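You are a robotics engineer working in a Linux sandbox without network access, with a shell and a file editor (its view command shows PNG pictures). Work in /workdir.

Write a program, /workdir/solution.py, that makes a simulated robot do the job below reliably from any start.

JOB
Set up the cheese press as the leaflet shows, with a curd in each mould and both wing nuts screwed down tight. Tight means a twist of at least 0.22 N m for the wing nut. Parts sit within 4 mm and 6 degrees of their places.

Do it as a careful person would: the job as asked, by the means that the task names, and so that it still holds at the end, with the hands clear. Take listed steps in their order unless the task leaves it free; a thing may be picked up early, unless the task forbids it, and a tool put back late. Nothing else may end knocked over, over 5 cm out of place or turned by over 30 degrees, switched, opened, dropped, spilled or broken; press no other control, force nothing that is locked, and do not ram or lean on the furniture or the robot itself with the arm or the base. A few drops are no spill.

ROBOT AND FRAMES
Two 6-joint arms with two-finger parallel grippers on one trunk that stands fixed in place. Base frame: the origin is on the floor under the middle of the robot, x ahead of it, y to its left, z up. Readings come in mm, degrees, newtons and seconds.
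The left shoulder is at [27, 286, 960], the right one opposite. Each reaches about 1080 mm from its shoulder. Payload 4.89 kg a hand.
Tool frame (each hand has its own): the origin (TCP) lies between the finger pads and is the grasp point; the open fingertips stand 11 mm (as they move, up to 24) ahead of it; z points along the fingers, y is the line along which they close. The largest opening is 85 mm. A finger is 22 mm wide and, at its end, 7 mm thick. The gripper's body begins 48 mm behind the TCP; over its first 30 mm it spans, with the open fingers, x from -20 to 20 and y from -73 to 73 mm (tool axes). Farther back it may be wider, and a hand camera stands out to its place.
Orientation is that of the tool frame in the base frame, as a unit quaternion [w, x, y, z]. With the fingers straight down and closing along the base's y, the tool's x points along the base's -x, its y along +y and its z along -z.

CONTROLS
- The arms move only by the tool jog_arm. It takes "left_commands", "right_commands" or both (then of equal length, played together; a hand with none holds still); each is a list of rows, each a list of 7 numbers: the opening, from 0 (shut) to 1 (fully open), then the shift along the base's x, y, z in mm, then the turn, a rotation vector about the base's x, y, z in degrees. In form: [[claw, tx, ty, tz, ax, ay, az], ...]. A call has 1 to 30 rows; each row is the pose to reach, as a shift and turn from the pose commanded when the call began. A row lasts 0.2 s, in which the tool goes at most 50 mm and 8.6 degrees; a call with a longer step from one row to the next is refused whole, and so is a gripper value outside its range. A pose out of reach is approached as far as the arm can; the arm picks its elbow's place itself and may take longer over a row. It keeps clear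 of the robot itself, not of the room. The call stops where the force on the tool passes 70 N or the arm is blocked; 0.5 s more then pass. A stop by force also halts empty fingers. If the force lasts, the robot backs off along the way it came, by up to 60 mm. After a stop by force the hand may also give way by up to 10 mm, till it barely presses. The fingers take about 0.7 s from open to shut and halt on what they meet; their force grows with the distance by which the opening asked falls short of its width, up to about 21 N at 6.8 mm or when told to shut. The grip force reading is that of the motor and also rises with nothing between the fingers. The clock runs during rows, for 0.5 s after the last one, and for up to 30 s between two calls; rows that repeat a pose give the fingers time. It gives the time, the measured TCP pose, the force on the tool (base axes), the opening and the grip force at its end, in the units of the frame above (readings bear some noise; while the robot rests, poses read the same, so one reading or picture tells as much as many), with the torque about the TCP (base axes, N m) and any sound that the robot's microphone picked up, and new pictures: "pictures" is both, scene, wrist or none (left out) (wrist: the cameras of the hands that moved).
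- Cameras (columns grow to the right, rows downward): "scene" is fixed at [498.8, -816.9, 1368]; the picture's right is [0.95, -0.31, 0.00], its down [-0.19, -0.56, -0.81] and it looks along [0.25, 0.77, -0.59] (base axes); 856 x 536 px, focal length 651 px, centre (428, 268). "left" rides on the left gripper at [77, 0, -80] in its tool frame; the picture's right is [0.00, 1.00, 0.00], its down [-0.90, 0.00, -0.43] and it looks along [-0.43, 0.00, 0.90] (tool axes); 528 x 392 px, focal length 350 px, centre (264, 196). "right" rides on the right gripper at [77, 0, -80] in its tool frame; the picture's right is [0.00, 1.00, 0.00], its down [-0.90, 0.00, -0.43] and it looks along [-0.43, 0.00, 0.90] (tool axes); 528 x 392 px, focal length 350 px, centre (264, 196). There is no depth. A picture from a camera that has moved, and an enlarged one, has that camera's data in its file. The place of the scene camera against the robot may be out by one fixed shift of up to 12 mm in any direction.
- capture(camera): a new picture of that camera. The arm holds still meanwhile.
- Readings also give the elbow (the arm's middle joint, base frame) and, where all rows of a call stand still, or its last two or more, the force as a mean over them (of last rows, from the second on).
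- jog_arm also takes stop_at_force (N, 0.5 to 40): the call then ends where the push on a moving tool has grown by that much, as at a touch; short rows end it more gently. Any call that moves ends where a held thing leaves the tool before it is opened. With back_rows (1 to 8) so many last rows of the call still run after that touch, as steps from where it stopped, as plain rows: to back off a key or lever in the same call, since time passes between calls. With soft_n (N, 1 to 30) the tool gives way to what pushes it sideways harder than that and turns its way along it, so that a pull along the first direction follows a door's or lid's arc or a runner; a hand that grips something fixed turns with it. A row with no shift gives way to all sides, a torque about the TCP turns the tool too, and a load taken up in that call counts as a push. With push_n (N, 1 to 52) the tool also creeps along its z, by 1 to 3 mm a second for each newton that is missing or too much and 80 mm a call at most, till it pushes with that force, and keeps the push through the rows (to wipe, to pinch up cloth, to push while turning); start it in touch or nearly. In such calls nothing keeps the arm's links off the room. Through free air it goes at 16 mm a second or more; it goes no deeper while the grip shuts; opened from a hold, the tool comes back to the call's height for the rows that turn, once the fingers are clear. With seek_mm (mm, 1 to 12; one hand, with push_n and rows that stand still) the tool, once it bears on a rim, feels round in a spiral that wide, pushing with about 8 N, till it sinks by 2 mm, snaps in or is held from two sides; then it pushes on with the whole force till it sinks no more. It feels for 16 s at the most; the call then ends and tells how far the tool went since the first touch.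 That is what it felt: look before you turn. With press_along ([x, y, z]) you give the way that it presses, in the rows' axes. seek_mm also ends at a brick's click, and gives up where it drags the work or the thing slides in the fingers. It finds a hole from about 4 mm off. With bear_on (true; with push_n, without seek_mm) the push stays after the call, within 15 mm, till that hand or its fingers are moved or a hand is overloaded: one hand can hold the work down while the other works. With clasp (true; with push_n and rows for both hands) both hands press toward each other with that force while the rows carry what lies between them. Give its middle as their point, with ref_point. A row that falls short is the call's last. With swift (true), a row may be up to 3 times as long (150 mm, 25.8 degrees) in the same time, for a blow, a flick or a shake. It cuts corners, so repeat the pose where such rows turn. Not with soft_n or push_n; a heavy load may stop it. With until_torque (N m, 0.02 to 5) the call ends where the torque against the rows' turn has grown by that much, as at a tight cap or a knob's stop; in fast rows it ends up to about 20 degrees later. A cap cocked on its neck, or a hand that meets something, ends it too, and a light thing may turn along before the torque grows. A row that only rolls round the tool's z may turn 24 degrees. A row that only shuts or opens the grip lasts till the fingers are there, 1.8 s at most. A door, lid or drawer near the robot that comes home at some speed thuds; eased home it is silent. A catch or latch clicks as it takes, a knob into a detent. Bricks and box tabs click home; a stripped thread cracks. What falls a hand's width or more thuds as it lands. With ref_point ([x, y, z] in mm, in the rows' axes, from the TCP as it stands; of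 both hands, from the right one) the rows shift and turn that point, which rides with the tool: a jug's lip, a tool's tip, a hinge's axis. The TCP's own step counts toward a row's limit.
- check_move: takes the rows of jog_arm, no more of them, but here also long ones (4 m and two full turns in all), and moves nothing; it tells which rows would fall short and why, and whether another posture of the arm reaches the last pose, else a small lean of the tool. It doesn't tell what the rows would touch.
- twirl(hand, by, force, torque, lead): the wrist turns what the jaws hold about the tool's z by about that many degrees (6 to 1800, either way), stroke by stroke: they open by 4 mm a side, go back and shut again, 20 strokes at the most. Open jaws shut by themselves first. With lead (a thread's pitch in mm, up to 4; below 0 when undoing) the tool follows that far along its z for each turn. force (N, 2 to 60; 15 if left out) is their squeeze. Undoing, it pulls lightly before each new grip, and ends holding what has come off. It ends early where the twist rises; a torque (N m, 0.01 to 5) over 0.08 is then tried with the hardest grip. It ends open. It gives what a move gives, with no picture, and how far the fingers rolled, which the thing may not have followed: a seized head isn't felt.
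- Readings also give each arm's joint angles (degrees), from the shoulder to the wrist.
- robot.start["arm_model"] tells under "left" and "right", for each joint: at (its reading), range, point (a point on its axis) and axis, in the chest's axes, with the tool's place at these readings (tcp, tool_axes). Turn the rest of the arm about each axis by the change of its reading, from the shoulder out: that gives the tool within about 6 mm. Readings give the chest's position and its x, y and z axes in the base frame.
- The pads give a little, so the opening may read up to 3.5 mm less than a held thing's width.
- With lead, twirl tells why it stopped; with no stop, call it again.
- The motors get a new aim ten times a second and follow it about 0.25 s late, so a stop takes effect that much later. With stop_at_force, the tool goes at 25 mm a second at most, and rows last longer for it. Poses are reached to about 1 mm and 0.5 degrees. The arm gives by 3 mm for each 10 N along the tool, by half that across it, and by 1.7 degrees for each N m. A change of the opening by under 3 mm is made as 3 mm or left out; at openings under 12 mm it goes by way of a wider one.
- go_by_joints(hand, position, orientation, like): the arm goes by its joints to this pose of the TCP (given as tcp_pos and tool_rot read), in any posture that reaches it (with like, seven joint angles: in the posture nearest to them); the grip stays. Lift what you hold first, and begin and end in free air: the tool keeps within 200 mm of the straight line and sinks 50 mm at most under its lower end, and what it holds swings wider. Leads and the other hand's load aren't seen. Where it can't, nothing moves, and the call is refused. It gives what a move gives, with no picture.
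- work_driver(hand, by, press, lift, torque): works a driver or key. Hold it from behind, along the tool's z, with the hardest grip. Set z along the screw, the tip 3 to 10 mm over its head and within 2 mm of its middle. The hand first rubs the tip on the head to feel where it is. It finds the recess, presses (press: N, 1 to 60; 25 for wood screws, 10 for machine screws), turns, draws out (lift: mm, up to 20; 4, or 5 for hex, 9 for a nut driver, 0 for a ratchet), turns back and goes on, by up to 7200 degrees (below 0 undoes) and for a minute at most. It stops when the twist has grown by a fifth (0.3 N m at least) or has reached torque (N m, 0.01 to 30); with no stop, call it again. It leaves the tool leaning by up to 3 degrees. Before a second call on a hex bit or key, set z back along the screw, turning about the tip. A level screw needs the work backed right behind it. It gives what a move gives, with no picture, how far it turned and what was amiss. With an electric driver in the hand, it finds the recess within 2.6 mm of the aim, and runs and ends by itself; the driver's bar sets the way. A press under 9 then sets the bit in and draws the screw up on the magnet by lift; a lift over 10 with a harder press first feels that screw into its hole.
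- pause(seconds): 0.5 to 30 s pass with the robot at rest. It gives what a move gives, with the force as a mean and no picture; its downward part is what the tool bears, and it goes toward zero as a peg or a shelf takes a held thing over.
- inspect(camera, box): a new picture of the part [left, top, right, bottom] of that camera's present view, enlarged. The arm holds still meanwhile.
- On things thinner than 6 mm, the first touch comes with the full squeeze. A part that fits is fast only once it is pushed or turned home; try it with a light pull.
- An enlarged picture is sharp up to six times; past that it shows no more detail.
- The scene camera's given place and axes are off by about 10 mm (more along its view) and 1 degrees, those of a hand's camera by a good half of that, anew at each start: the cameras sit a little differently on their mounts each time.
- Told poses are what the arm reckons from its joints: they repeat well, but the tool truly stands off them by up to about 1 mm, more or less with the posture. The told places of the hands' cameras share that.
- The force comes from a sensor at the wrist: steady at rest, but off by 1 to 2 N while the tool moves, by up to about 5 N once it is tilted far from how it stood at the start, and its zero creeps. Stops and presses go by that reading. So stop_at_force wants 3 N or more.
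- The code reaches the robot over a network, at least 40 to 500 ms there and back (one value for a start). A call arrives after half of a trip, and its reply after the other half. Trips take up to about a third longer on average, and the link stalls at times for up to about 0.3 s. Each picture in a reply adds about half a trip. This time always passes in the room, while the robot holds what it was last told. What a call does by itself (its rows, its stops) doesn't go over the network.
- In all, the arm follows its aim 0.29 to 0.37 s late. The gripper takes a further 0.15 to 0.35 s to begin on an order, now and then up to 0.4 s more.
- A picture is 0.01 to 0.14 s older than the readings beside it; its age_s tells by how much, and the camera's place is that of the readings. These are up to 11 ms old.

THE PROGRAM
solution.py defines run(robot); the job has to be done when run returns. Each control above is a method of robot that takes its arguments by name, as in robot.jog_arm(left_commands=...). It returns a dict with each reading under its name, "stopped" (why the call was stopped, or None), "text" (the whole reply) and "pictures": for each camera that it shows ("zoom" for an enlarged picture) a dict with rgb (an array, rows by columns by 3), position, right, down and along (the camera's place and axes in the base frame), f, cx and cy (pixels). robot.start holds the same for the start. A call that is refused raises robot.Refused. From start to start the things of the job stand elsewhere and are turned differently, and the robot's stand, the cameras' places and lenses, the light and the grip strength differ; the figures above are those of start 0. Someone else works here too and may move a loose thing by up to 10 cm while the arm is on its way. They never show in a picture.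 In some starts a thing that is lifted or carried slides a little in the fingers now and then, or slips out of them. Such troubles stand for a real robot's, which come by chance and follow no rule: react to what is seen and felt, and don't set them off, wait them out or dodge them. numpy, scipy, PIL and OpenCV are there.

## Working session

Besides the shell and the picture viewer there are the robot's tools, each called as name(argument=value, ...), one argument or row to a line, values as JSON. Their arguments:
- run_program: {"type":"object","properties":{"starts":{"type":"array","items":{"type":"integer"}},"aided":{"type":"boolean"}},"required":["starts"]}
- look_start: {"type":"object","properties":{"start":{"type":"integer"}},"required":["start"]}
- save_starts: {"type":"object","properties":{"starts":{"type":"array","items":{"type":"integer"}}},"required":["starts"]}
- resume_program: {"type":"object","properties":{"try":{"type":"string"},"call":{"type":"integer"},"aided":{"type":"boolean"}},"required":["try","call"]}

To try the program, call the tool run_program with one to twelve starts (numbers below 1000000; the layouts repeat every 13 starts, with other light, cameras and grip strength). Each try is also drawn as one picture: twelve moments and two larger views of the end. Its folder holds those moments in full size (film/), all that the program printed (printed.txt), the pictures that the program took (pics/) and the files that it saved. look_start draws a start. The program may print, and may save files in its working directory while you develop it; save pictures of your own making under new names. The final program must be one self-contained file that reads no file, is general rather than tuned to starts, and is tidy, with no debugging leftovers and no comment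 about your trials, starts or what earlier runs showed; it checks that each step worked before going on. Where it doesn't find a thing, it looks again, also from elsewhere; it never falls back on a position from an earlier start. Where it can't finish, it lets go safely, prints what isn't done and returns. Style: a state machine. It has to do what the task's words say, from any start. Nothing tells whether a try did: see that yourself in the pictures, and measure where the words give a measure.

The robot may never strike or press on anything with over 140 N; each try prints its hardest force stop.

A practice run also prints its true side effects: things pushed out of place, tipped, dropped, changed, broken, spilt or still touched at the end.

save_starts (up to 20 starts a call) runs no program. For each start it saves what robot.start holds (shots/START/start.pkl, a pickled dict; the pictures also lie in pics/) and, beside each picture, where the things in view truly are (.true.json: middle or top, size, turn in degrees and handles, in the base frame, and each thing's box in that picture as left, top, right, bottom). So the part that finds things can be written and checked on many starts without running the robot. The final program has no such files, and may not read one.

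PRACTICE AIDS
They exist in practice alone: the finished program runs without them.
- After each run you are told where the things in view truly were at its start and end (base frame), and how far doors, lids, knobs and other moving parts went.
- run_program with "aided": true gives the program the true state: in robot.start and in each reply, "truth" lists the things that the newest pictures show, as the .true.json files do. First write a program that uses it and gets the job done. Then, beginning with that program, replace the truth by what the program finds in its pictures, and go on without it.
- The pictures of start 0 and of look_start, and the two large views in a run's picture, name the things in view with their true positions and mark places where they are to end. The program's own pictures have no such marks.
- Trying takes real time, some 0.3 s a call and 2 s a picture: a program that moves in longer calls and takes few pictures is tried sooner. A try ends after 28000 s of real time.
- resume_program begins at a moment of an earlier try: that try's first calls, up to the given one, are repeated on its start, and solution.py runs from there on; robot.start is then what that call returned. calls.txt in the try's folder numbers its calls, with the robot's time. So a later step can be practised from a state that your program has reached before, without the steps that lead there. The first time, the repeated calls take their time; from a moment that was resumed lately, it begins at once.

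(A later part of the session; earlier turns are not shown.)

```bash
cd /workdir; cat dev/f_plan.py
```

```text
# ---------------------------------------------------------------- planning

LINK_RADIUS = 68.0
BACK_OFF = 45.0
ROUTE_MARGIN = 20.0
TALLEST_PART = 75.0
DRAG_LENGTHS = (20.0, 35.0, 55.0)
TIPPING_OPENING = 24.0


class Trouble(Exception):
    """A step did not work out."""


def lean_of(tools):
    return 180 - tilt(tools)


def backed(tools, by):
    return shifted(tools, -by * tools[..., :3, 2])


def lowest_point(tools, balls):
    return np.min(apply(tools, balls[:, :3])[..., 2] - balls[:, 3], axis=-1)


def clearance(arm, tools, balls, solids):
    """For each tool pose, the least gap between the solids and the balls and links that ride with it, up to 40."""
    centres = np.concatenate([apply(tools, balls[:, :3]), arm.kinematics.solve(tools)[2]], axis=1)
    radii = np.r_[balls[:, 3], np.full(centres.shape[1] - len(balls), LINK_RADIUS)]
    out = np.full(len(tools), 40.0)
    for solid in solids:
        near = solid.distance(tools[:, :3, 3])[:, None] - np.linalg.norm(centres[:1] - tools[0, :3, 3], axis=2) - radii
        some = near.min(0) < 40
        if some.any():
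            out = np.minimum(out, np.min(solid.distance(centres[:, some]) - radii[some], axis=1))
    return out


def rate(arm, tools, others, balls, solids):
    """What it costs to have the hand at each of the tools, inf where it can't be there or at the poses in others."""
    spare = np.min([arm.kinematics.spare(t) for t in [tools] + others], axis=0)
    gap = np.where(spare > 4, 40.0, -1.0)
    for poses in [tools] + others:
        left = gap > 0
        if left.any():
            gap[left] = np.minimum(gap[left], clearance(arm, poses[left], balls, solids))
    return np.where(gap > 0, np.maximum(30 - spare, 0) / 15 + np.maximum(6 - gap, 0) / 6, np.inf)


class Grasp:
    """One way to take a thing: the tool pose, the thing's pose in the tool frame, and the fingers' openings."""

    def __init__(self, arm, tool, held, width, opening, cost, family):
        self.arm, self.tool, self.held, self.as_taken = arm, tool, held, held
        self.width, self.opening, self.cost, self.family = width, opening, cost, family
        self.at_ground, self.release = family[0] == "wing tips", None

    @property
    def holds(self):
        arm = self.arm
        return arm.width > max(self.width - 6, 3) and (arm.squeeze > 1.2 or arm.width > arm.asked + 0.6)

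    @property
    def rights_it(self):
        """Whether the thing is let go on its foot."""
        return tilt(self.release @ self.held) < 45

    @property
    def balls(self):
        return hand_balls(self.opening, self.width)


def pinch_options(thing, pinch):
    """Tool poses for a pinch, also a little askew, with the held poses, costs and family of each, and the width."""
    spin, option, askew = grid(range(len(thing.kind.spins)), range(len(pinch.tools)), (0, -6, 6, -12, 12)).T
    option = option.astype(int)
    local = thing.kind.spins[spin.astype(int)] @ pinch.tools[option]
    point = pose(position=apply(inverse(pinch.tools[option]), pinch.point))
    tools = thing.place @ local @ point @ pose(turn(askew[:, None] * X)) @ inverse(point)
    costs = pinch.costs[option] + np.abs(askew) / 3 + np.abs(tools[:, 2, 1]) * 3
    return tools, inverse(local), costs, option, pinch.width


def wing_tip_options(scene, nut):
    """The same for a nut that rests on both its wing tips: the jaws shut level, just over the ground."""
    upper_face = 1.6 * np.sign(nut.place[2, 1])
    tips = apply(nut.place, [(x, upper_face, z) for x in (-WING_SPAN / 2, WING_SPAN / 2) for z in (16, 18)])
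    width = np.linalg.norm((tips[2] - tips[0])[:2]) + 0.5
    side, lean, aside = grid((-90, 90), np.arange(-50, 51, 5), np.arange(-9, 10, 1.5)).T
    tools = hand_pose(apply(nut.place, (0, 0, 18)), heading(nut.place[:3, 0]) + side)
    tools = tools @ pose(turn(lean[:, None] * Y)) @ pose(position=aside[:, None] * X - pad_tip(width) * Z)
    tools = shifted(tools, (scene.ground(tips).max() + 0.2 - lowest_point(tools, hand_balls(width)))[:, None] * Z)
    on_pad = apply(inverse(tools), tips)
    margin = np.minimum(pad_tip(width) - on_pad[..., 2], 10.5 - np.abs(on_pad[..., 0])).min(1)
    costs = np.where(margin > 0.8, 2 * np.maximum(4 - margin, 0) + np.abs(aside) / 10, np.inf)
    return tools, inverse(tools) @ nut.place, costs, lean + 4 * side, width


def grasps(scene, arm, thing):
    """The cheapest feasible grasp of each family; grasps of one family hold the thing alike."""
    batches = {number: pinch_options(thing, pinch) for number, pinch in enumerate(thing.kind.pinches)}
    if thing.kind is NUT and 108 < tilt(thing.place) < 135 and abs(thing.place[2, 0]) < 0.2:
        batches["wing tips"] = wing_tip_options(scene, thing)
    others, own, best = scene.obstacles([thing]), thing.solids(), {}
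    for name, (tools, helds, costs, families, width) in batches.items():
        likely = (lean_of(tools) < 66) & (np.abs(tools[:, 2, 1]) < 0.55) & np.isfinite(costs)
        tools, helds, costs, families = tools[likely], helds[likely], costs[likely], families[likely]
        for room, extra in ((7.0, 0.0), (3.5, 1.5)) if likely.any() else ():
            opening = width + 2 * room
            balls, way_in = hand_balls(opening, width), [backed(tools, d) for d in (15, 30, BACK_OFF)]
            ways = way_in + [shifted(tools, 40 * Z), shifted(way_in[2], 50 * Z)]
            total = costs + extra + lean_of(tools) / 25 + rate(arm, tools, ways, balls, others)
            for k in np.argsort(total)[:np.isfinite(total).sum()]:
                family = name, families[k]
                if family not in best or total[k] < best[family].cost:
                    if clearance(arm, tools[k:k + 1], balls, own)[0] > 0:
                        best[family] = Grasp(arm, tools[k], helds[k], width, opening, total[k], family)
    return list(best.values())


def best_placing(scene, grasp, thing, goals, costs=0.0, rise=25.0, most_lean=66.0, floor=-np.inf, most_drop=10.0):
    """The cheapest of the goals for a held thing, as cost and tool pose. The fingertips stay above floor, even if
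    the thing has to drop a little."""
    tools = goals @ inverse(grasp.held)
    lowest = apply(tools, grasp.balls[:, :3])[..., 2].min(1)
    drop = np.maximum(floor - lowest, 0)
    likely = (lean_of(tools) < most_lean) & (drop < most_drop)
    if not likely.any():
        return np.inf, None
    tools, costs = shifted(tools, np.outer(drop, Z))[likely], (costs + 5 * drop / most_drop)[likely]
    ways = [shifted(tools, h * Z) for h in (rise / 2, rise + 5)] + [backed(tools, d) for d in (20, BACK_OFF)]
    total = costs + lean_of(tools) / 20 + rate(grasp.arm, tools, ways, grasp.balls, scene.obstacles([thing]))
    return total.min(), tools[np.argmin(total)]


def free_spots(scene, arms, thing, reserved):
    """A few places on the board with room round them, with their costs."""
    kind = thing.kind
    xs, ys = (np.arange(-half, half + 1, 15.0) for half in BOARD_HALF - min(kind.radius, 40) - 12)
    spots = apply(scene.board.place, grid(xs, ys, [BOARD_THICKNESS]))
    room = np.min([solid.distance(spots + h * Z) for h in (5, 25)
                   for solid in scene.solids([thing]) + scene.board.solids() + reserved], axis=0) - kind.radius
    reach = np.min([arm.kinematics.spare(arm.facing(spots + 100 * Z)) for arm in arms], axis=0)
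    costs = np.maximum(70 - room, 0) / 15 + np.linalg.norm(spots - thing.middle, axis=1) / 150 + np.maximum(60 - reach, 0) / 20
    costs[(room < 12) | (reach < 0)] = np.inf
    chosen = []
    while len(chosen) < 6 and np.isfinite(costs.min()):
        chosen.append((spots[np.argmin(costs)], costs.min()))
        costs[np.linalg.norm(spots - chosen[-1][0], axis=1) < 40] = np.inf
    return chosen


def ways_to_set_down(kind, grasp):
    """The turns in which a held thing may be let go, with their costs. Upright or nearly so is best."""
    if kind.round and abs(grasp.held[1, 2]) > 0.9:
        return [(turn(90 * X) @ turn(roll * Z), 12.0) for roll in range(0, 360, 15)]
    closing = unit(grasp.held[1, :3] * (1, 1, 0))
    steepest = 32 if kind is NUT else 24 if kind.tumbled else 8
    ways = [(turn(pitch * closing), abs(pitch) / 8) for pitch in range(-steepest, steepest + 1, 8)]
    if kind is NUT:
        ways += [(turn(pitch * X) @ turn(roll * Z), 20 + abs(abs(roll) - 22) / 10) for pitch in (-90, 90)
                 for roll in (0, -22, 22, -50, 50)]
    elif kind.tumbled:
        ways += [(turn(pitch * closing), 12.0) for pitch in (-90, 90)]
    return ways


def best_setting_down(scene, grasp, thing, spots):
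    """Where and how to put a held thing on the board, as cost and tool pose."""
    kind, goals, costs = thing.kind, [], []
    for rotation, way_cost in ways_to_set_down(kind, grasp):
        if lean_of(pose(rotation) @ inverse(grasp.held)) > 66:
            continue
        rotations = turn(np.arange(0.0, 360, 20)[:, None] * Z) @ rotation
        lift = -np.min(kind.hull @ rotation[2])
        for spot, spot_cost in spots:
            goals.append(pose(rotations, spot + lift * Z - (rotations @ kind.middle) * (1, 1, 0)))
            costs.append(spot_cost + way_cost + 2 * rotations[:, :, 2] @ unit(spot - grasp.arm.kinematics.root))
    if not goals:
        return np.inf, None
    floor = scene.table + BOARD_THICKNESS + 0.9 if kind is NUT else -np.inf
    return best_placing(scene, grasp, thing, np.concatenate(goals), np.concatenate(costs), floor=floor)


def room_for_turning(arm, points):
    """Solids that take in an arm whose upright hand turns right round at each of the points."""
    at = lambda point, solid: solid.moved(pose(position=point))
    hands = [at(point, rod(*size)) for point in points for size in ((70, -40, 300), (130, 30, 150))]
    return hands + [at(point, rod(90, -90, 90)) for point in arm.kinematics.solve(arm.facing(points))[2].reshape(-1, 3)]


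def touching_poses(arm, spots, leans, solids, way=np.zeros(3)):
    """Tool poses with the shut fingers just over one of the spots, and what each costs if it then moves by way."""
    spot, yaw, side, lean = grid(range(len(spots)), np.arange(0, 360, 45), np.arange(0, 360, 30), leans).T
    spots, balls = spots[spot.astype(int)], hand_balls(0)
    tools = backed(hand_pose(spots, yaw, lean[:, None] * bearing(side)), pad_tip(0))
    tools = shifted(tools, (spots[:, 2] + 6 - lowest_point(tools, balls))[:, None] * Z)
    ways = [shifted(tools, way), backed(tools, BACK_OFF), shifted(backed(tools, BACK_OFF), 50 * Z)]
    return tools, rate(arm, tools, ways, balls, solids) + lean / 50


def pressing_pose(scene, arm, keep_out):
    """A tool pose from which the shut fingers can bear on the base where it lies on the board, or None."""
    base = scene.all(BASE)[0]
    spots = apply(base.place, grid((-95, -50, 0, 50, 95), (-52, 52), [BASE_TOP]))
    tools, costs = touching_poses(arm, spots, (25, 40, 55), scene.obstacles())
    tips = apply(tools, pad_tip(0) * Z)
    costs += np.abs(apply(inverse(base.place), tips)[:, 0]) / 100
    left = np.isfinite(costs) & within(scene.board.place, BOARD_HALF - 5, tips)
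    gaps = np.zeros(len(tools))
    if left.any():
        gaps[left] = clearance(arm, tools[left], hand_balls(0), keep_out)
    costs += np.where(gaps > 0, (40 - gaps) / 20, np.inf)
    return tools[np.argmin(costs)] if np.isfinite(costs.min()) else None


def ways_to_drag(scene, arm, thing):
    """The shifts along which a thing can slide, first those that give it the most room."""
    kind, outline = thing.kind, apply(thing.place, thing.kind.hull)
    ways = np.vstack([length * bearing(np.arange(0, 360, 15)) for length in DRAG_LENGTHS])
    spots, solids = thing.middle + ways, scene.solids([thing]) + scene.board.solids()
    rings = scene.ground(spots[:, None] + (kind.radius + 12) * bearing(np.arange(0, 360, 10)))
    room = np.min([solid.distance(spots) for solid in solids], axis=0) - kind.radius
    costs = 10 * np.mean(rings != scene.ground(spots)[:, None], axis=1) + np.maximum(40 - room, 0) / 8
    costs += np.maximum(30 - arm.kinematics.spare(arm.facing(spots + 60 * Z)), 0) / 40 + np.linalg.norm(ways, axis=1) / 25
    swept = outline + np.multiply.outer(np.linspace(0, 1, 6), ways)[:, :, None]
    gaps = np.min([solid.distance(swept) for solid in solids] + [swept[..., 2] - scene.ground(swept)], axis=(0, 3))
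    costs[(gaps.min(0) < np.minimum(gaps[0], 0) - 3) | scene.off_table(spots)] = np.inf
    return ways[np.argsort(costs)[:np.isfinite(costs).sum()]]


def dragging_pose(scene, arm, thing, way):
    """A tool pose from which the shut fingers can bear on a thing and draw it along the way, or None."""
    body = thing.solids()[0].surface(5) if thing.kind is NUT else apply(thing.place, thing.kind.hull)
    top = np.r_[(body.min(0) + body.max(0))[:2] / 2, body[:, 2].max()]
    tools, costs = touching_poses(arm, top[None], (0, 15, 30, 45), scene.obstacles([thing]), way - 5 * Z)
    return tools[np.argmin(costs)] if np.isfinite(costs.min()) else None


def on_wing_tips(scene, nut):
    """The pose that a nut which lies on its hub takes when its wings are pressed to the ground."""
    axis = unit(nut.place[:3, 2] * (1, 1, 0))
    across = np.cross(Z, axis)
    pivot = apply(nut.place, (0, 0, 11.5)) + 6 * nut.place[2, 0] * np.sign(nut.place[:3, 0] @ across) * across
    pivot[2] = scene.ground(pivot)
    return turned_about(pose(np.array([across, Z, axis]).T, pivot + 9.3 * Z - 11.5 * axis), 30 * across, pivot)


def plan_tipping(scene, arm, nut):
    """Cost and tool pose for holding the wings of such a nut down, the fingers on both sides of its hub."""
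    tipped = on_wing_tips(scene, nut)
    axis, on_wings = unit(tipped[:3, 2] * (1, 1, 0)), apply(tipped, (0, 1.7, 18))
    side, lean = grid((-90, 90), np.arange(-10, 51, 10)).T
    tools = hand_pose(on_wings, heading(tipped[:3, 0]) + side, -lean[:, None] * tipped[:3, 0])
    tools = shifted(backed(tools, pad_tip(TIPPING_OPENING)), 11 * turn(-lean[:, None] * tipped[:3, 0]) @ axis)
    ways = [shifted(tools, 12 * Z - 4.5 * axis), shifted(tools, 50 * Z), backed(tools, BACK_OFF)]
    costs = rate(arm, tools, ways, hand_balls(TIPPING_OPENING), scene.obstacles([nut])) + np.abs(lean - 10) / 25
    if np.ptp(scene.ground(apply(tipped, grid((-25, 0, 25), [0], (6, 30))))) > 1:
        costs += np.inf
    return costs.min(), tools[np.argmin(costs)]


def route(scene, arm, goal, balls, leave_out=(), step=35.0):
    """Tool poses that lead to goal: up, across no higher than what lies on the way demands, and down."""
    line = np.concatenate([arm.tool[None], arm.kinematics.between(arm.tool, goal, 15)])
    lifts = np.arange(0.0, max(scene.table + 400 - line[:, 2, 3].min(), 60), 15)
    ladder = shifted(np.repeat(line[:, None], len(lifts), 1), lifts[:, None] * Z).reshape(-1, 4, 4)
    for _ in range(3):
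        short = np.maximum(3 + arm.kinematics.overreach(ladder), 0)
        ladder = shifted(ladder, -short[:, None] * unit((ladder[:, :3, 3] - arm.kinematics.root) * (1, 1, 0)))
    gaps = clearance(arm, ladder, balls, scene.obstacles(leave_out)).reshape(len(line), -1)
    ladder = ladder.reshape(len(line), -1, 4, 4)
    under_way = np.minimum(apart(line, line[0]), apart(line, goal)) > 60
    over_parts = lowest_point(ladder[under_way], balls) - scene.table - TALLEST_PART
    gaps[under_way] = np.minimum(gaps[under_way], over_parts + ROUTE_MARGIN)
    tight = gaps < np.minimum(ROUTE_MARGIN, gaps[:, -1:] - 0.1)
    if gaps[:, -1].min() < 8:
        raise Trouble("no way to get the hand there")
    needed = np.where(tight.any(1), len(lifts) - np.argmax(tight[:, ::-1], axis=1), 0)
    heights = ndimage.maximum_filter1d(np.where(needed > 0, line[:, 2, 3] + lifts[needed], 0), 5, mode="nearest")
    heights = np.minimum(np.maximum.accumulate(heights), np.maximum.accumulate(heights[::-1])[::-1])
    for k in np.r_[1:len(line), len(line) - 2:-1:-1]:
        heights[k] = max(heights[k], heights[max(k - 1, 0):k + 2].max() - 20)
    rungs = np.clip(np.ceil((heights - line[:, 2, 3] - 0.01) / 15), 0, len(lifts) - 1).astype(int)
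    legs = [np.concatenate([line[:1], ladder[0, :rungs[0] + 1]]), ladder[np.arange(len(line)), rungs],
            np.concatenate([ladder[-1, rungs[-1]::-1], goal[None]])]
    rows = [thinned(arm, leg, step) for leg in legs if len(leg) > 2 or np.ptp(leg, axis=0).max() > 1e-6]
    return np.concatenate([np.concatenate([leg, leg[-1:]]) for leg in rows])[:-1]


def thinned(arm, poses, step):
    """The same way in rows that the arm accepts: short steps are merged where it runs straight, long ones split."""
    rows, last, angle = [], poses[0], min(step / 3, 8.0)
    for k in range(1, len(poses)):
        ahead = poses[min(k + 1, len(poses) - 1)]
        legs = poses[k, :3, 3] - last[:3, 3], ahead[:3, 3] - poses[k, :3, 3]
        swing = np.linalg.norm(turn_vector(ahead[:3, :3] @ last[:3, :3].T))
        bends = np.linalg.norm(legs[0]) + np.linalg.norm(legs[1]) > np.linalg.norm(sum(legs)) + 2
        if k == len(poses) - 1 or np.linalg.norm(sum(legs)) > step or swing > angle - 0.5 or bends:
            rows.append(arm.kinematics.between(last, poses[k], step, angle))
            last = poses[k]
    return np.concatenate(rows)


def viewpoint(scene, arm, target, distance, unlike=()):
    """A tool pose from which the camera sees the target, from another side than the directions in unlike."""
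    yaw, lean, extra = grid(np.arange(0, 360, 20), (0, 10, 20, 30), (0, 50, 100)).T
    outward = unit((target - arm.kinematics.root) * (1, 1, 0))
    tools = hand_pose((0, 0, 0), yaw, lean[:, None] * np.cross(outward, Z))
    sight = tools[:, :3, :3] @ MOUNT[:3, 2]
    tools = shifted(tools, target - apply(tools, MOUNT[:3, 3]) - (distance + extra[:, None]) * sight)
    balls = hand_balls(85) + (0, 0, 0, 15)
    swing = np.abs(arm.kinematics.solve(tools)[1] - arm.kinematics.solve(arm.tool)[1])
    costs = rate(arm, tools, [], balls, scene.obstacles()) + lean / 30 + extra / 50 + swing / 120
    for other in unlike:
        costs += np.maximum(45 - np.degrees(np.arccos(np.clip(sight @ other, -1, 1))), 0) / 6
    for k in np.argsort(costs)[:min(np.isfinite(costs).sum(), 30)]:
        front = target - 45 * sight[k]
        costs[k] += 4 * hidden(front[None], apply(tools[k], MOUNT[:3, 3]), scene.solids(), 5.0)[0]
    return costs.min(), tools[np.argmin(costs)]


def base_sites(scene, post_arm, pocket_arm):
    """Poses for the base, its present one first, and for each the cost: inf where the arms can't work on it."""
    x, y, yaw = grid(np.arange(-160, 161, 10), np.arange(-120, 61, 10), np.arange(-60, 61, 15)).T
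    places = scene.board.place @ pose(turn(yaw[:, None] * Z), np.c_[x, y, np.full(len(x), BOARD_THICKNESS)])
    base = scene.all(BASE)[0]
    places = np.concatenate([base.place[None], places])
    reach = lambda arm, x, z: np.min([arm.kinematics.spare(arm.facing(apply(places, (k * x, 0, z)))) for k in (-1, 1)], axis=0)
    posts, pockets = reach(post_arm, POST_X, POST_TOP + 50), reach(pocket_arm, POCKET_X, 150)
    corners = apply(inverse(scene.board.place) @ places, grid(BASE_HALF[0] * np.array([-1, 1]), BASE_HALF[1] * np.array([-1, 1]), [0]))
    overhang = np.maximum(np.abs(corners[..., :2]) - BOARD_HALF, 0).max((1, 2))
    costs = np.maximum(40 - posts, 0) / 10 + np.maximum(25 - pockets, 0) / 15 + overhang / 10 + apart(places, base.place) / 150
    return places, np.where((posts > 8) & (pockets > -25) & (overhang < 35), costs, np.inf)


def gaps_to_base(places, points):
    """For each pose of the base, the least level gap between its slab and the points."""
    beyond = np.abs(apply(inverse(places), points)[..., :2]) - BASE_HALF
    return np.linalg.norm(np.maximum(beyond, 0), axis=2).min(1)
```

```bash
cd /workdir; cat dev/g_arm.py dev/c_kind.py
```

```text
# ---------------------------------------------------------------- an arm

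FULL_OPENING = 85.0


class Arm:
    """One arm with its gripper and camera."""

    def __init__(self, robot, side):
        self.robot, self.side, self.sign = robot, side, 1 if side == "left" else -1
        self.kinematics, self.camera = Kinematics(robot.start, side), Camera()
        self.home = hand_pose(self.kinematics.root + (360, self.sign * 10, 130))
        self.asked = FULL_OPENING
        self.lens = robot.start["pictures"][side]
        self.note(robot.start)

    def note(self, reply):
        w, x, y, z = reply[self.side + "_tool_rot"]
        self.tool = pose(Rotation.from_quat([x, y, z, w]).as_matrix(), reply[self.side + "_tcp_pos"])
        self.width, self.squeeze = reply[self.side + "_width"], reply[self.side + "_finger_force"]
        self.force, self.torque = np.array(reply[self.side + "_ft_force"]), np.array(reply[self.side + "_wrist_torque"])

    def facing(self, points):
        """Upright tool poses at the points, with the wrist in the middle of its range."""
        return hand_pose(points, heading(points - self.kinematics.root))

    def play(self, poses, **options):
        """Moves through the poses. Returns why that ended early, or None."""
        for first in range(0, len(poses), 30):
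            part = poses[first:first + 30]
            rows = np.c_[np.full(len(part), self.asked / FULL_OPENING), part[:, :3, 3] - self.tool[:3, 3],
                         turn_vector(part[:, :3, :3] @ self.tool[:3, :3].T)]
            reply = self.robot.jog_arm(**{self.side + "_commands": rows.round(3).tolist()}, **options)
            self.note(reply)
            if reply["stopped"]:
                return reply["stopped"]
        return None

    @property
    def parked(self):
        return self.miss(self.home) < 20

    def miss(self, goal):
        """How far the tool is from a pose, a degree counting as 2 mm."""
        return np.linalg.norm(np.r_[goal[:3, 3] - self.tool[:3, 3], 2 * turn_vector(goal[:3, :3] @ self.tool[:3, :3].T)])

    def follow(self, poses):
        """Moves through free air and makes sure that the tool arrives."""
        goal = poses[-1]
        stopped = self.play(np.concatenate([poses, goal[None]]))
        if not stopped and self.miss(goal) > 2.5:
            stopped = self.play(self.kinematics.between(self.tool, goal, 10))
        if stopped or self.miss(goal) > 8:
            raise Trouble(f"the {self.side} hand did not arrive ({stopped})")

    def move(self, goal, step=15.0):
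        self.follow(self.kinematics.between(self.tool, goal, step))

    def feel(self, goal, force, slow=5.0):
        """Moves straight to goal, the last stretch slowly, until it meets that force. Returns the way left, or None."""
        way = goal[:3, 3] - self.tool[:3, 3]
        near = shifted(goal, -unit(way) * min(slow, np.linalg.norm(way)))
        poses = np.concatenate([self.kinematics.between(self.tool, near, 4.5), self.kinematics.between(near, goal, 1.2)])
        if self.play(poses, stop_at_force=force):
            return float((goal[:3, 3] - self.tool[:3, 3]) @ unit(way))
        return None

    def press(self, poses, force, **options):
        """Moves through the poses while it bears down with that force."""
        self.play(poses, push_n=force, press_along=[0, 0, -1], **options)

    def wrist_roll(self, tool=None):
        return float(self.kinematics.solve(self.tool if tool is None else tool)[1])

    def roll(self, angle, rate, sink=0.0, **options):
        """Turns the upright hand about its own axis, clockwise from above, sinking as it goes."""
        count = int(np.ceil(abs(angle) / rate))
        share = np.arange(1, count + 1)[:, None] / max(count, 1)
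        return self.play(shifted(self.tool @ pose(turn(share * angle * Z)), -share * sink * Z), **options) if count else None

    def set_fingers(self, opening):
        self.asked = float(np.clip(opening, 0, FULL_OPENING))
        self.play(self.tool[None])

    def grip_softly(self, width):
        """Shuts the fingers on a soft thing, a little farther each time, until they just hold it."""
        for bite in (2.0, 2.7, 3.4):
            self.set_fingers(width + 5)
            self.set_fingers(width - bite)
            if self.squeeze > 2.3:
                break

    def look(self):
        return View(self.robot.capture(camera=self.side)["pictures"][self.side], self.camera, self.width)

    def zoom(self, points, border=12.0):
        """An enlarged picture that holds the points."""
        local = apply(inverse(self.tool @ MOUNT @ self.camera.fix), points)
        depth, middle = np.maximum(local[:, 2:], 20), np.array([self.lens["cx"], self.lens["cy"]])
        pixels, pad = middle + self.lens["f"] * local[:, :2] / depth, self.lens["f"] * border / depth
        low, high = np.clip((pixels - pad).min(0), 0, 2 * middle - 60), np.clip((pixels + pad).max(0), 60, 2 * middle)
        box = np.r_[low, np.maximum(high, low + 40)]
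        reply = self.robot.inspect(camera=self.side, box=[int(round(v)) for v in box])
        return View(reply["pictures"]["zoom"], self.camera, self.width)


class Pinch:
    """A place where a thing can be gripped: the point between the pads, the width there, how far the fingertips may
    pass that point, the leans about the closing line, and the ways of that line as turns from the thing's y."""

    def __init__(self, point, width, depths, leans=(0,), turns=(0,), axis=Z, cost=0.0):
        self.point, self.width = np.array(point, float), width
        options = grid(depths, leans, turns)
        rotations = turn(options[:, 2:] * axis) @ turn(options[:, 1:2] * Y) @ DOWN
        self.tools = pose(rotations, self.point - (pad_tip(width) - options[:, :1]) * rotations[:, :, 2])
        self.costs = cost + (max(depths) - options[:, 0]) / 3


def both_ways(low, high):
    leans = np.arange(low, high + 1, 10.0)
    return np.unique(np.r_[leans, -leans])


class Kind:
    """What is known of one sort of thing: its looks, where it can be gripped, and the ways it comes to rest. The
    common ones (lying) and the rare ones (tumbled) are pairs of a tilt and a roll about its own axis. Density is the
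    share of its skin that shows its colour, where the ground shines through."""

    def __init__(self, name, shape, colour, count=1, pinches=(), yaw_step=None, lying=(), tumbled=(), tips=(),
                 blur=2.5, reversible=False, density=1.0):
        self.name, self.shape, self.colour, self.count, self.pinches = name, shape, colour, count, pinches
        self.yaw_step, self.lying, self.tumbled, self.tips = yaw_step, list(lying), list(tumbled), tips
        self.blur, self.reversible, self.density = blur, reversible, density
        self.round = yaw_step is None
        self.spins = pose(turn(np.arange(0.0, 360, 15 if self.round else 180)[:, None] * Z))
        self.surface = np.vstack([solid.surface(max(5.0, solid.half.max() / 12)) for solid in shape.solids])
        convex = ConvexHull(self.surface)
        self.hull, self.faces = self.surface[convex.vertices], np.unique(convex.equations.round(4), axis=0)
        self.height = shape.points[:, 2].max()
        self.middle = np.array([0, 0, self.height / 2])
        self.radius = np.linalg.norm(shape.points[:, :2], axis=1).max()
        self.bar = name.endswith("bar")

    def turned(self, a, b):
        """The angle between two poses, as far as it shows."""
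        vector = shortest_turn(a[:3, 2], b[:3, 2]) if self.round else turn_vector(b[:3, :3] @ a[:3, :3].T)
        return np.linalg.norm(vector)

    def rests(self, outward, thorough):
        """The turns in which it may be found; at the board's edge it may also be tipped outward."""
        yaws = np.zeros(1) if self.round else np.arange(0.0, 180, self.yaw_step)
        upright = turn(yaws[:, None] * Z)
        out = [upright] + [turn(tip * np.cross(Z, side)) @ upright for tip in self.tips for side in outward]
        headings = turn(np.arange(0.0, 360, 15)[:, None] * Z)
        out += [headings @ turn(lean * X) @ turn(roll * Z) for lean, roll in self.lying + thorough * self.tumbled]
        return np.concatenate(out)

    def balls(self, place):
        """Small balls that cover it at a place."""
        points = self.surface[np.unique(np.round(self.surface / max(8.0, self.radius / 9)), axis=0, return_index=True)[1]]
        return np.c_[apply(place, points), np.full(len(points), 2.0)]


PADS = pad_shape()
BOARD = Kind("board", board_shape(), "blue", yaw_step=2)
LEAFLET = Kind("leaflet", leaflet_shape(), "white", yaw_step=2, blur=5)
POST = Kind("post", post_shape(), "steel")
BASE = Kind("base", base_shape(), "wood", 1, [Pinch((POST_X, 0, 178), 8, [21], turns=(90, 270))], yaw_step=6, blur=5)
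PAN = Kind("pan", pan_shape(), "white", 1,
           [Pinch((0, 0, 9.5), 9.6, (4.5, 3, 1.5, 0, -2, -4.5), both_ways(0, 50), [90]), Pinch((0, 0, 9), 59, (6, 3), cost=3)],
           yaw_step=7.5, tips=(10, 20), blur=3)
MOULD = Kind("mould", mould_shape(), "white", 2,
             [Pinch((0, 0, 46), 51, [10], both_ways(0, 30)), Pinch((0, 0, 32), 51, [9], both_ways(40, 140))],
             lying=[(90, 0)], tumbled=[(20, 0), (70, 0)], tips=[20], reversible=True)
CURD = Kind("curd", curd_shape(), "cream", 2,
            [Pinch((0, 0, 41), 42, [7], both_ways(0, 20)), Pinch((0, 0, 26), 42, [8], both_ways(30, 140))],
            lying=[(90, 0)], tumbled=[(20, 0), (70, 0)], tips=[20], reversible=True)
FOLLOWER = Kind("follower", follower_shape(), "wood", 2,
                [Pinch((0, 0, 29), 22, (9, 6), both_ways(0, 90)), Pinch((0, 0, 6.5), 43, (5, 3), both_ways(50, 180), cost=2)],
                tumbled=[(20, 0), (45, 0), (90, 0), (113, 0), (180, 0)], tips=(18, 30), blur=2)
WOODEN_BAR = Kind("wooden bar", bar_shape(36, 14), "pale wood", 1, [Pinch((-24, 0, 7), 36, (7, 4))], yaw_step=5, blur=4)
SPRING = Kind("spring", spring_shape(), "steel", 2,
              [Pinch((0, 0, 20), 19.4, (9, 5), both_ways(0, 30)), Pinch((0, 0, 16), 19.4, (6, 4, 2.5), both_ways(40, 140)),
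               Pinch((0, 0, 15), 30, (6, 4, 2), turns=(90, -90), axis=X, cost=5)],
              lying=[(90, 0)], tumbled=[(30, 0), (65, 0)], blur=2, reversible=True, density=0.6)
RED_BAR = Kind("red bar", bar_shape(26, 12), "red", 1, [Pinch((-24, 0, 6), 26, (7, 4))], yaw_step=5, blur=4)
NUT = Kind("wing nut", nut_shape(), "brass", 2,
           [Pinch((0, 0, 18), WING_SPAN, (10, 6, 3.5), both_ways(0, 50), [90]),
            Pinch((0, 0, 7), 18.6, (4.5, 2), both_ways(0, 50), cost=2)]
           + [Pinch((11 * k, 0, 12), 24, depths, k * leans, (90, -90), X, cost) for k in (-1, 1) for depths, leans, cost
              in (((5.5, 4), np.zeros(1), 2), ((5.5, 4), both_ways(10, 50), 4), ((9, 7), np.r_[60:81:10], 5))],
           yaw_step=15, lying=[(90, 0), (90, -22), (90, 22), (120, 0)], blur=2,
           tumbled=[(lean, roll) for lean in (65, 85, 105) for roll in (-50, -25, 0, 25, 50)] + [(180, 0)])
PARTS = (RED_BAR, WOODEN_BAR, PAN, MOULD, CURD, NUT, SPRING, FOLLOWER)


class Thing:
    """One thing of the job and where it was last seen."""

    def __init__(self, kind, place, score=1.0, support=1.0):
        self.kind, self.place, self.score, self.support = kind, place, score, support

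    @property
    def middle(self):
        return apply(self.place, self.kind.middle)

    def solids(self):
        return [solid.moved(self.place) for solid in self.kind.shape.solids]

    def covers(self, points):
        """Whether points lie over or under a thing that takes up that part of the table."""
        if self.kind is BASE:
            return np.zeros(len(points), bool)
        outline = ConvexHull(apply(self.place, self.kind.hull)[:, :2]).equations
        return np.all(points[:, :2] @ outline[:, :2].T + outline[:, 2] < 2, axis=1)

    def encloses(self, points):
        """Whether points lie in the thing's body; that of the base is its slab."""
        if self.kind is BASE:
            return self.solids()[0].distance(points) < 0
        return np.all(apply(inverse(self.place), points) @ self.kind.faces[:, :3].T + self.kind.faces[:, 3] < 0, axis=1)
```

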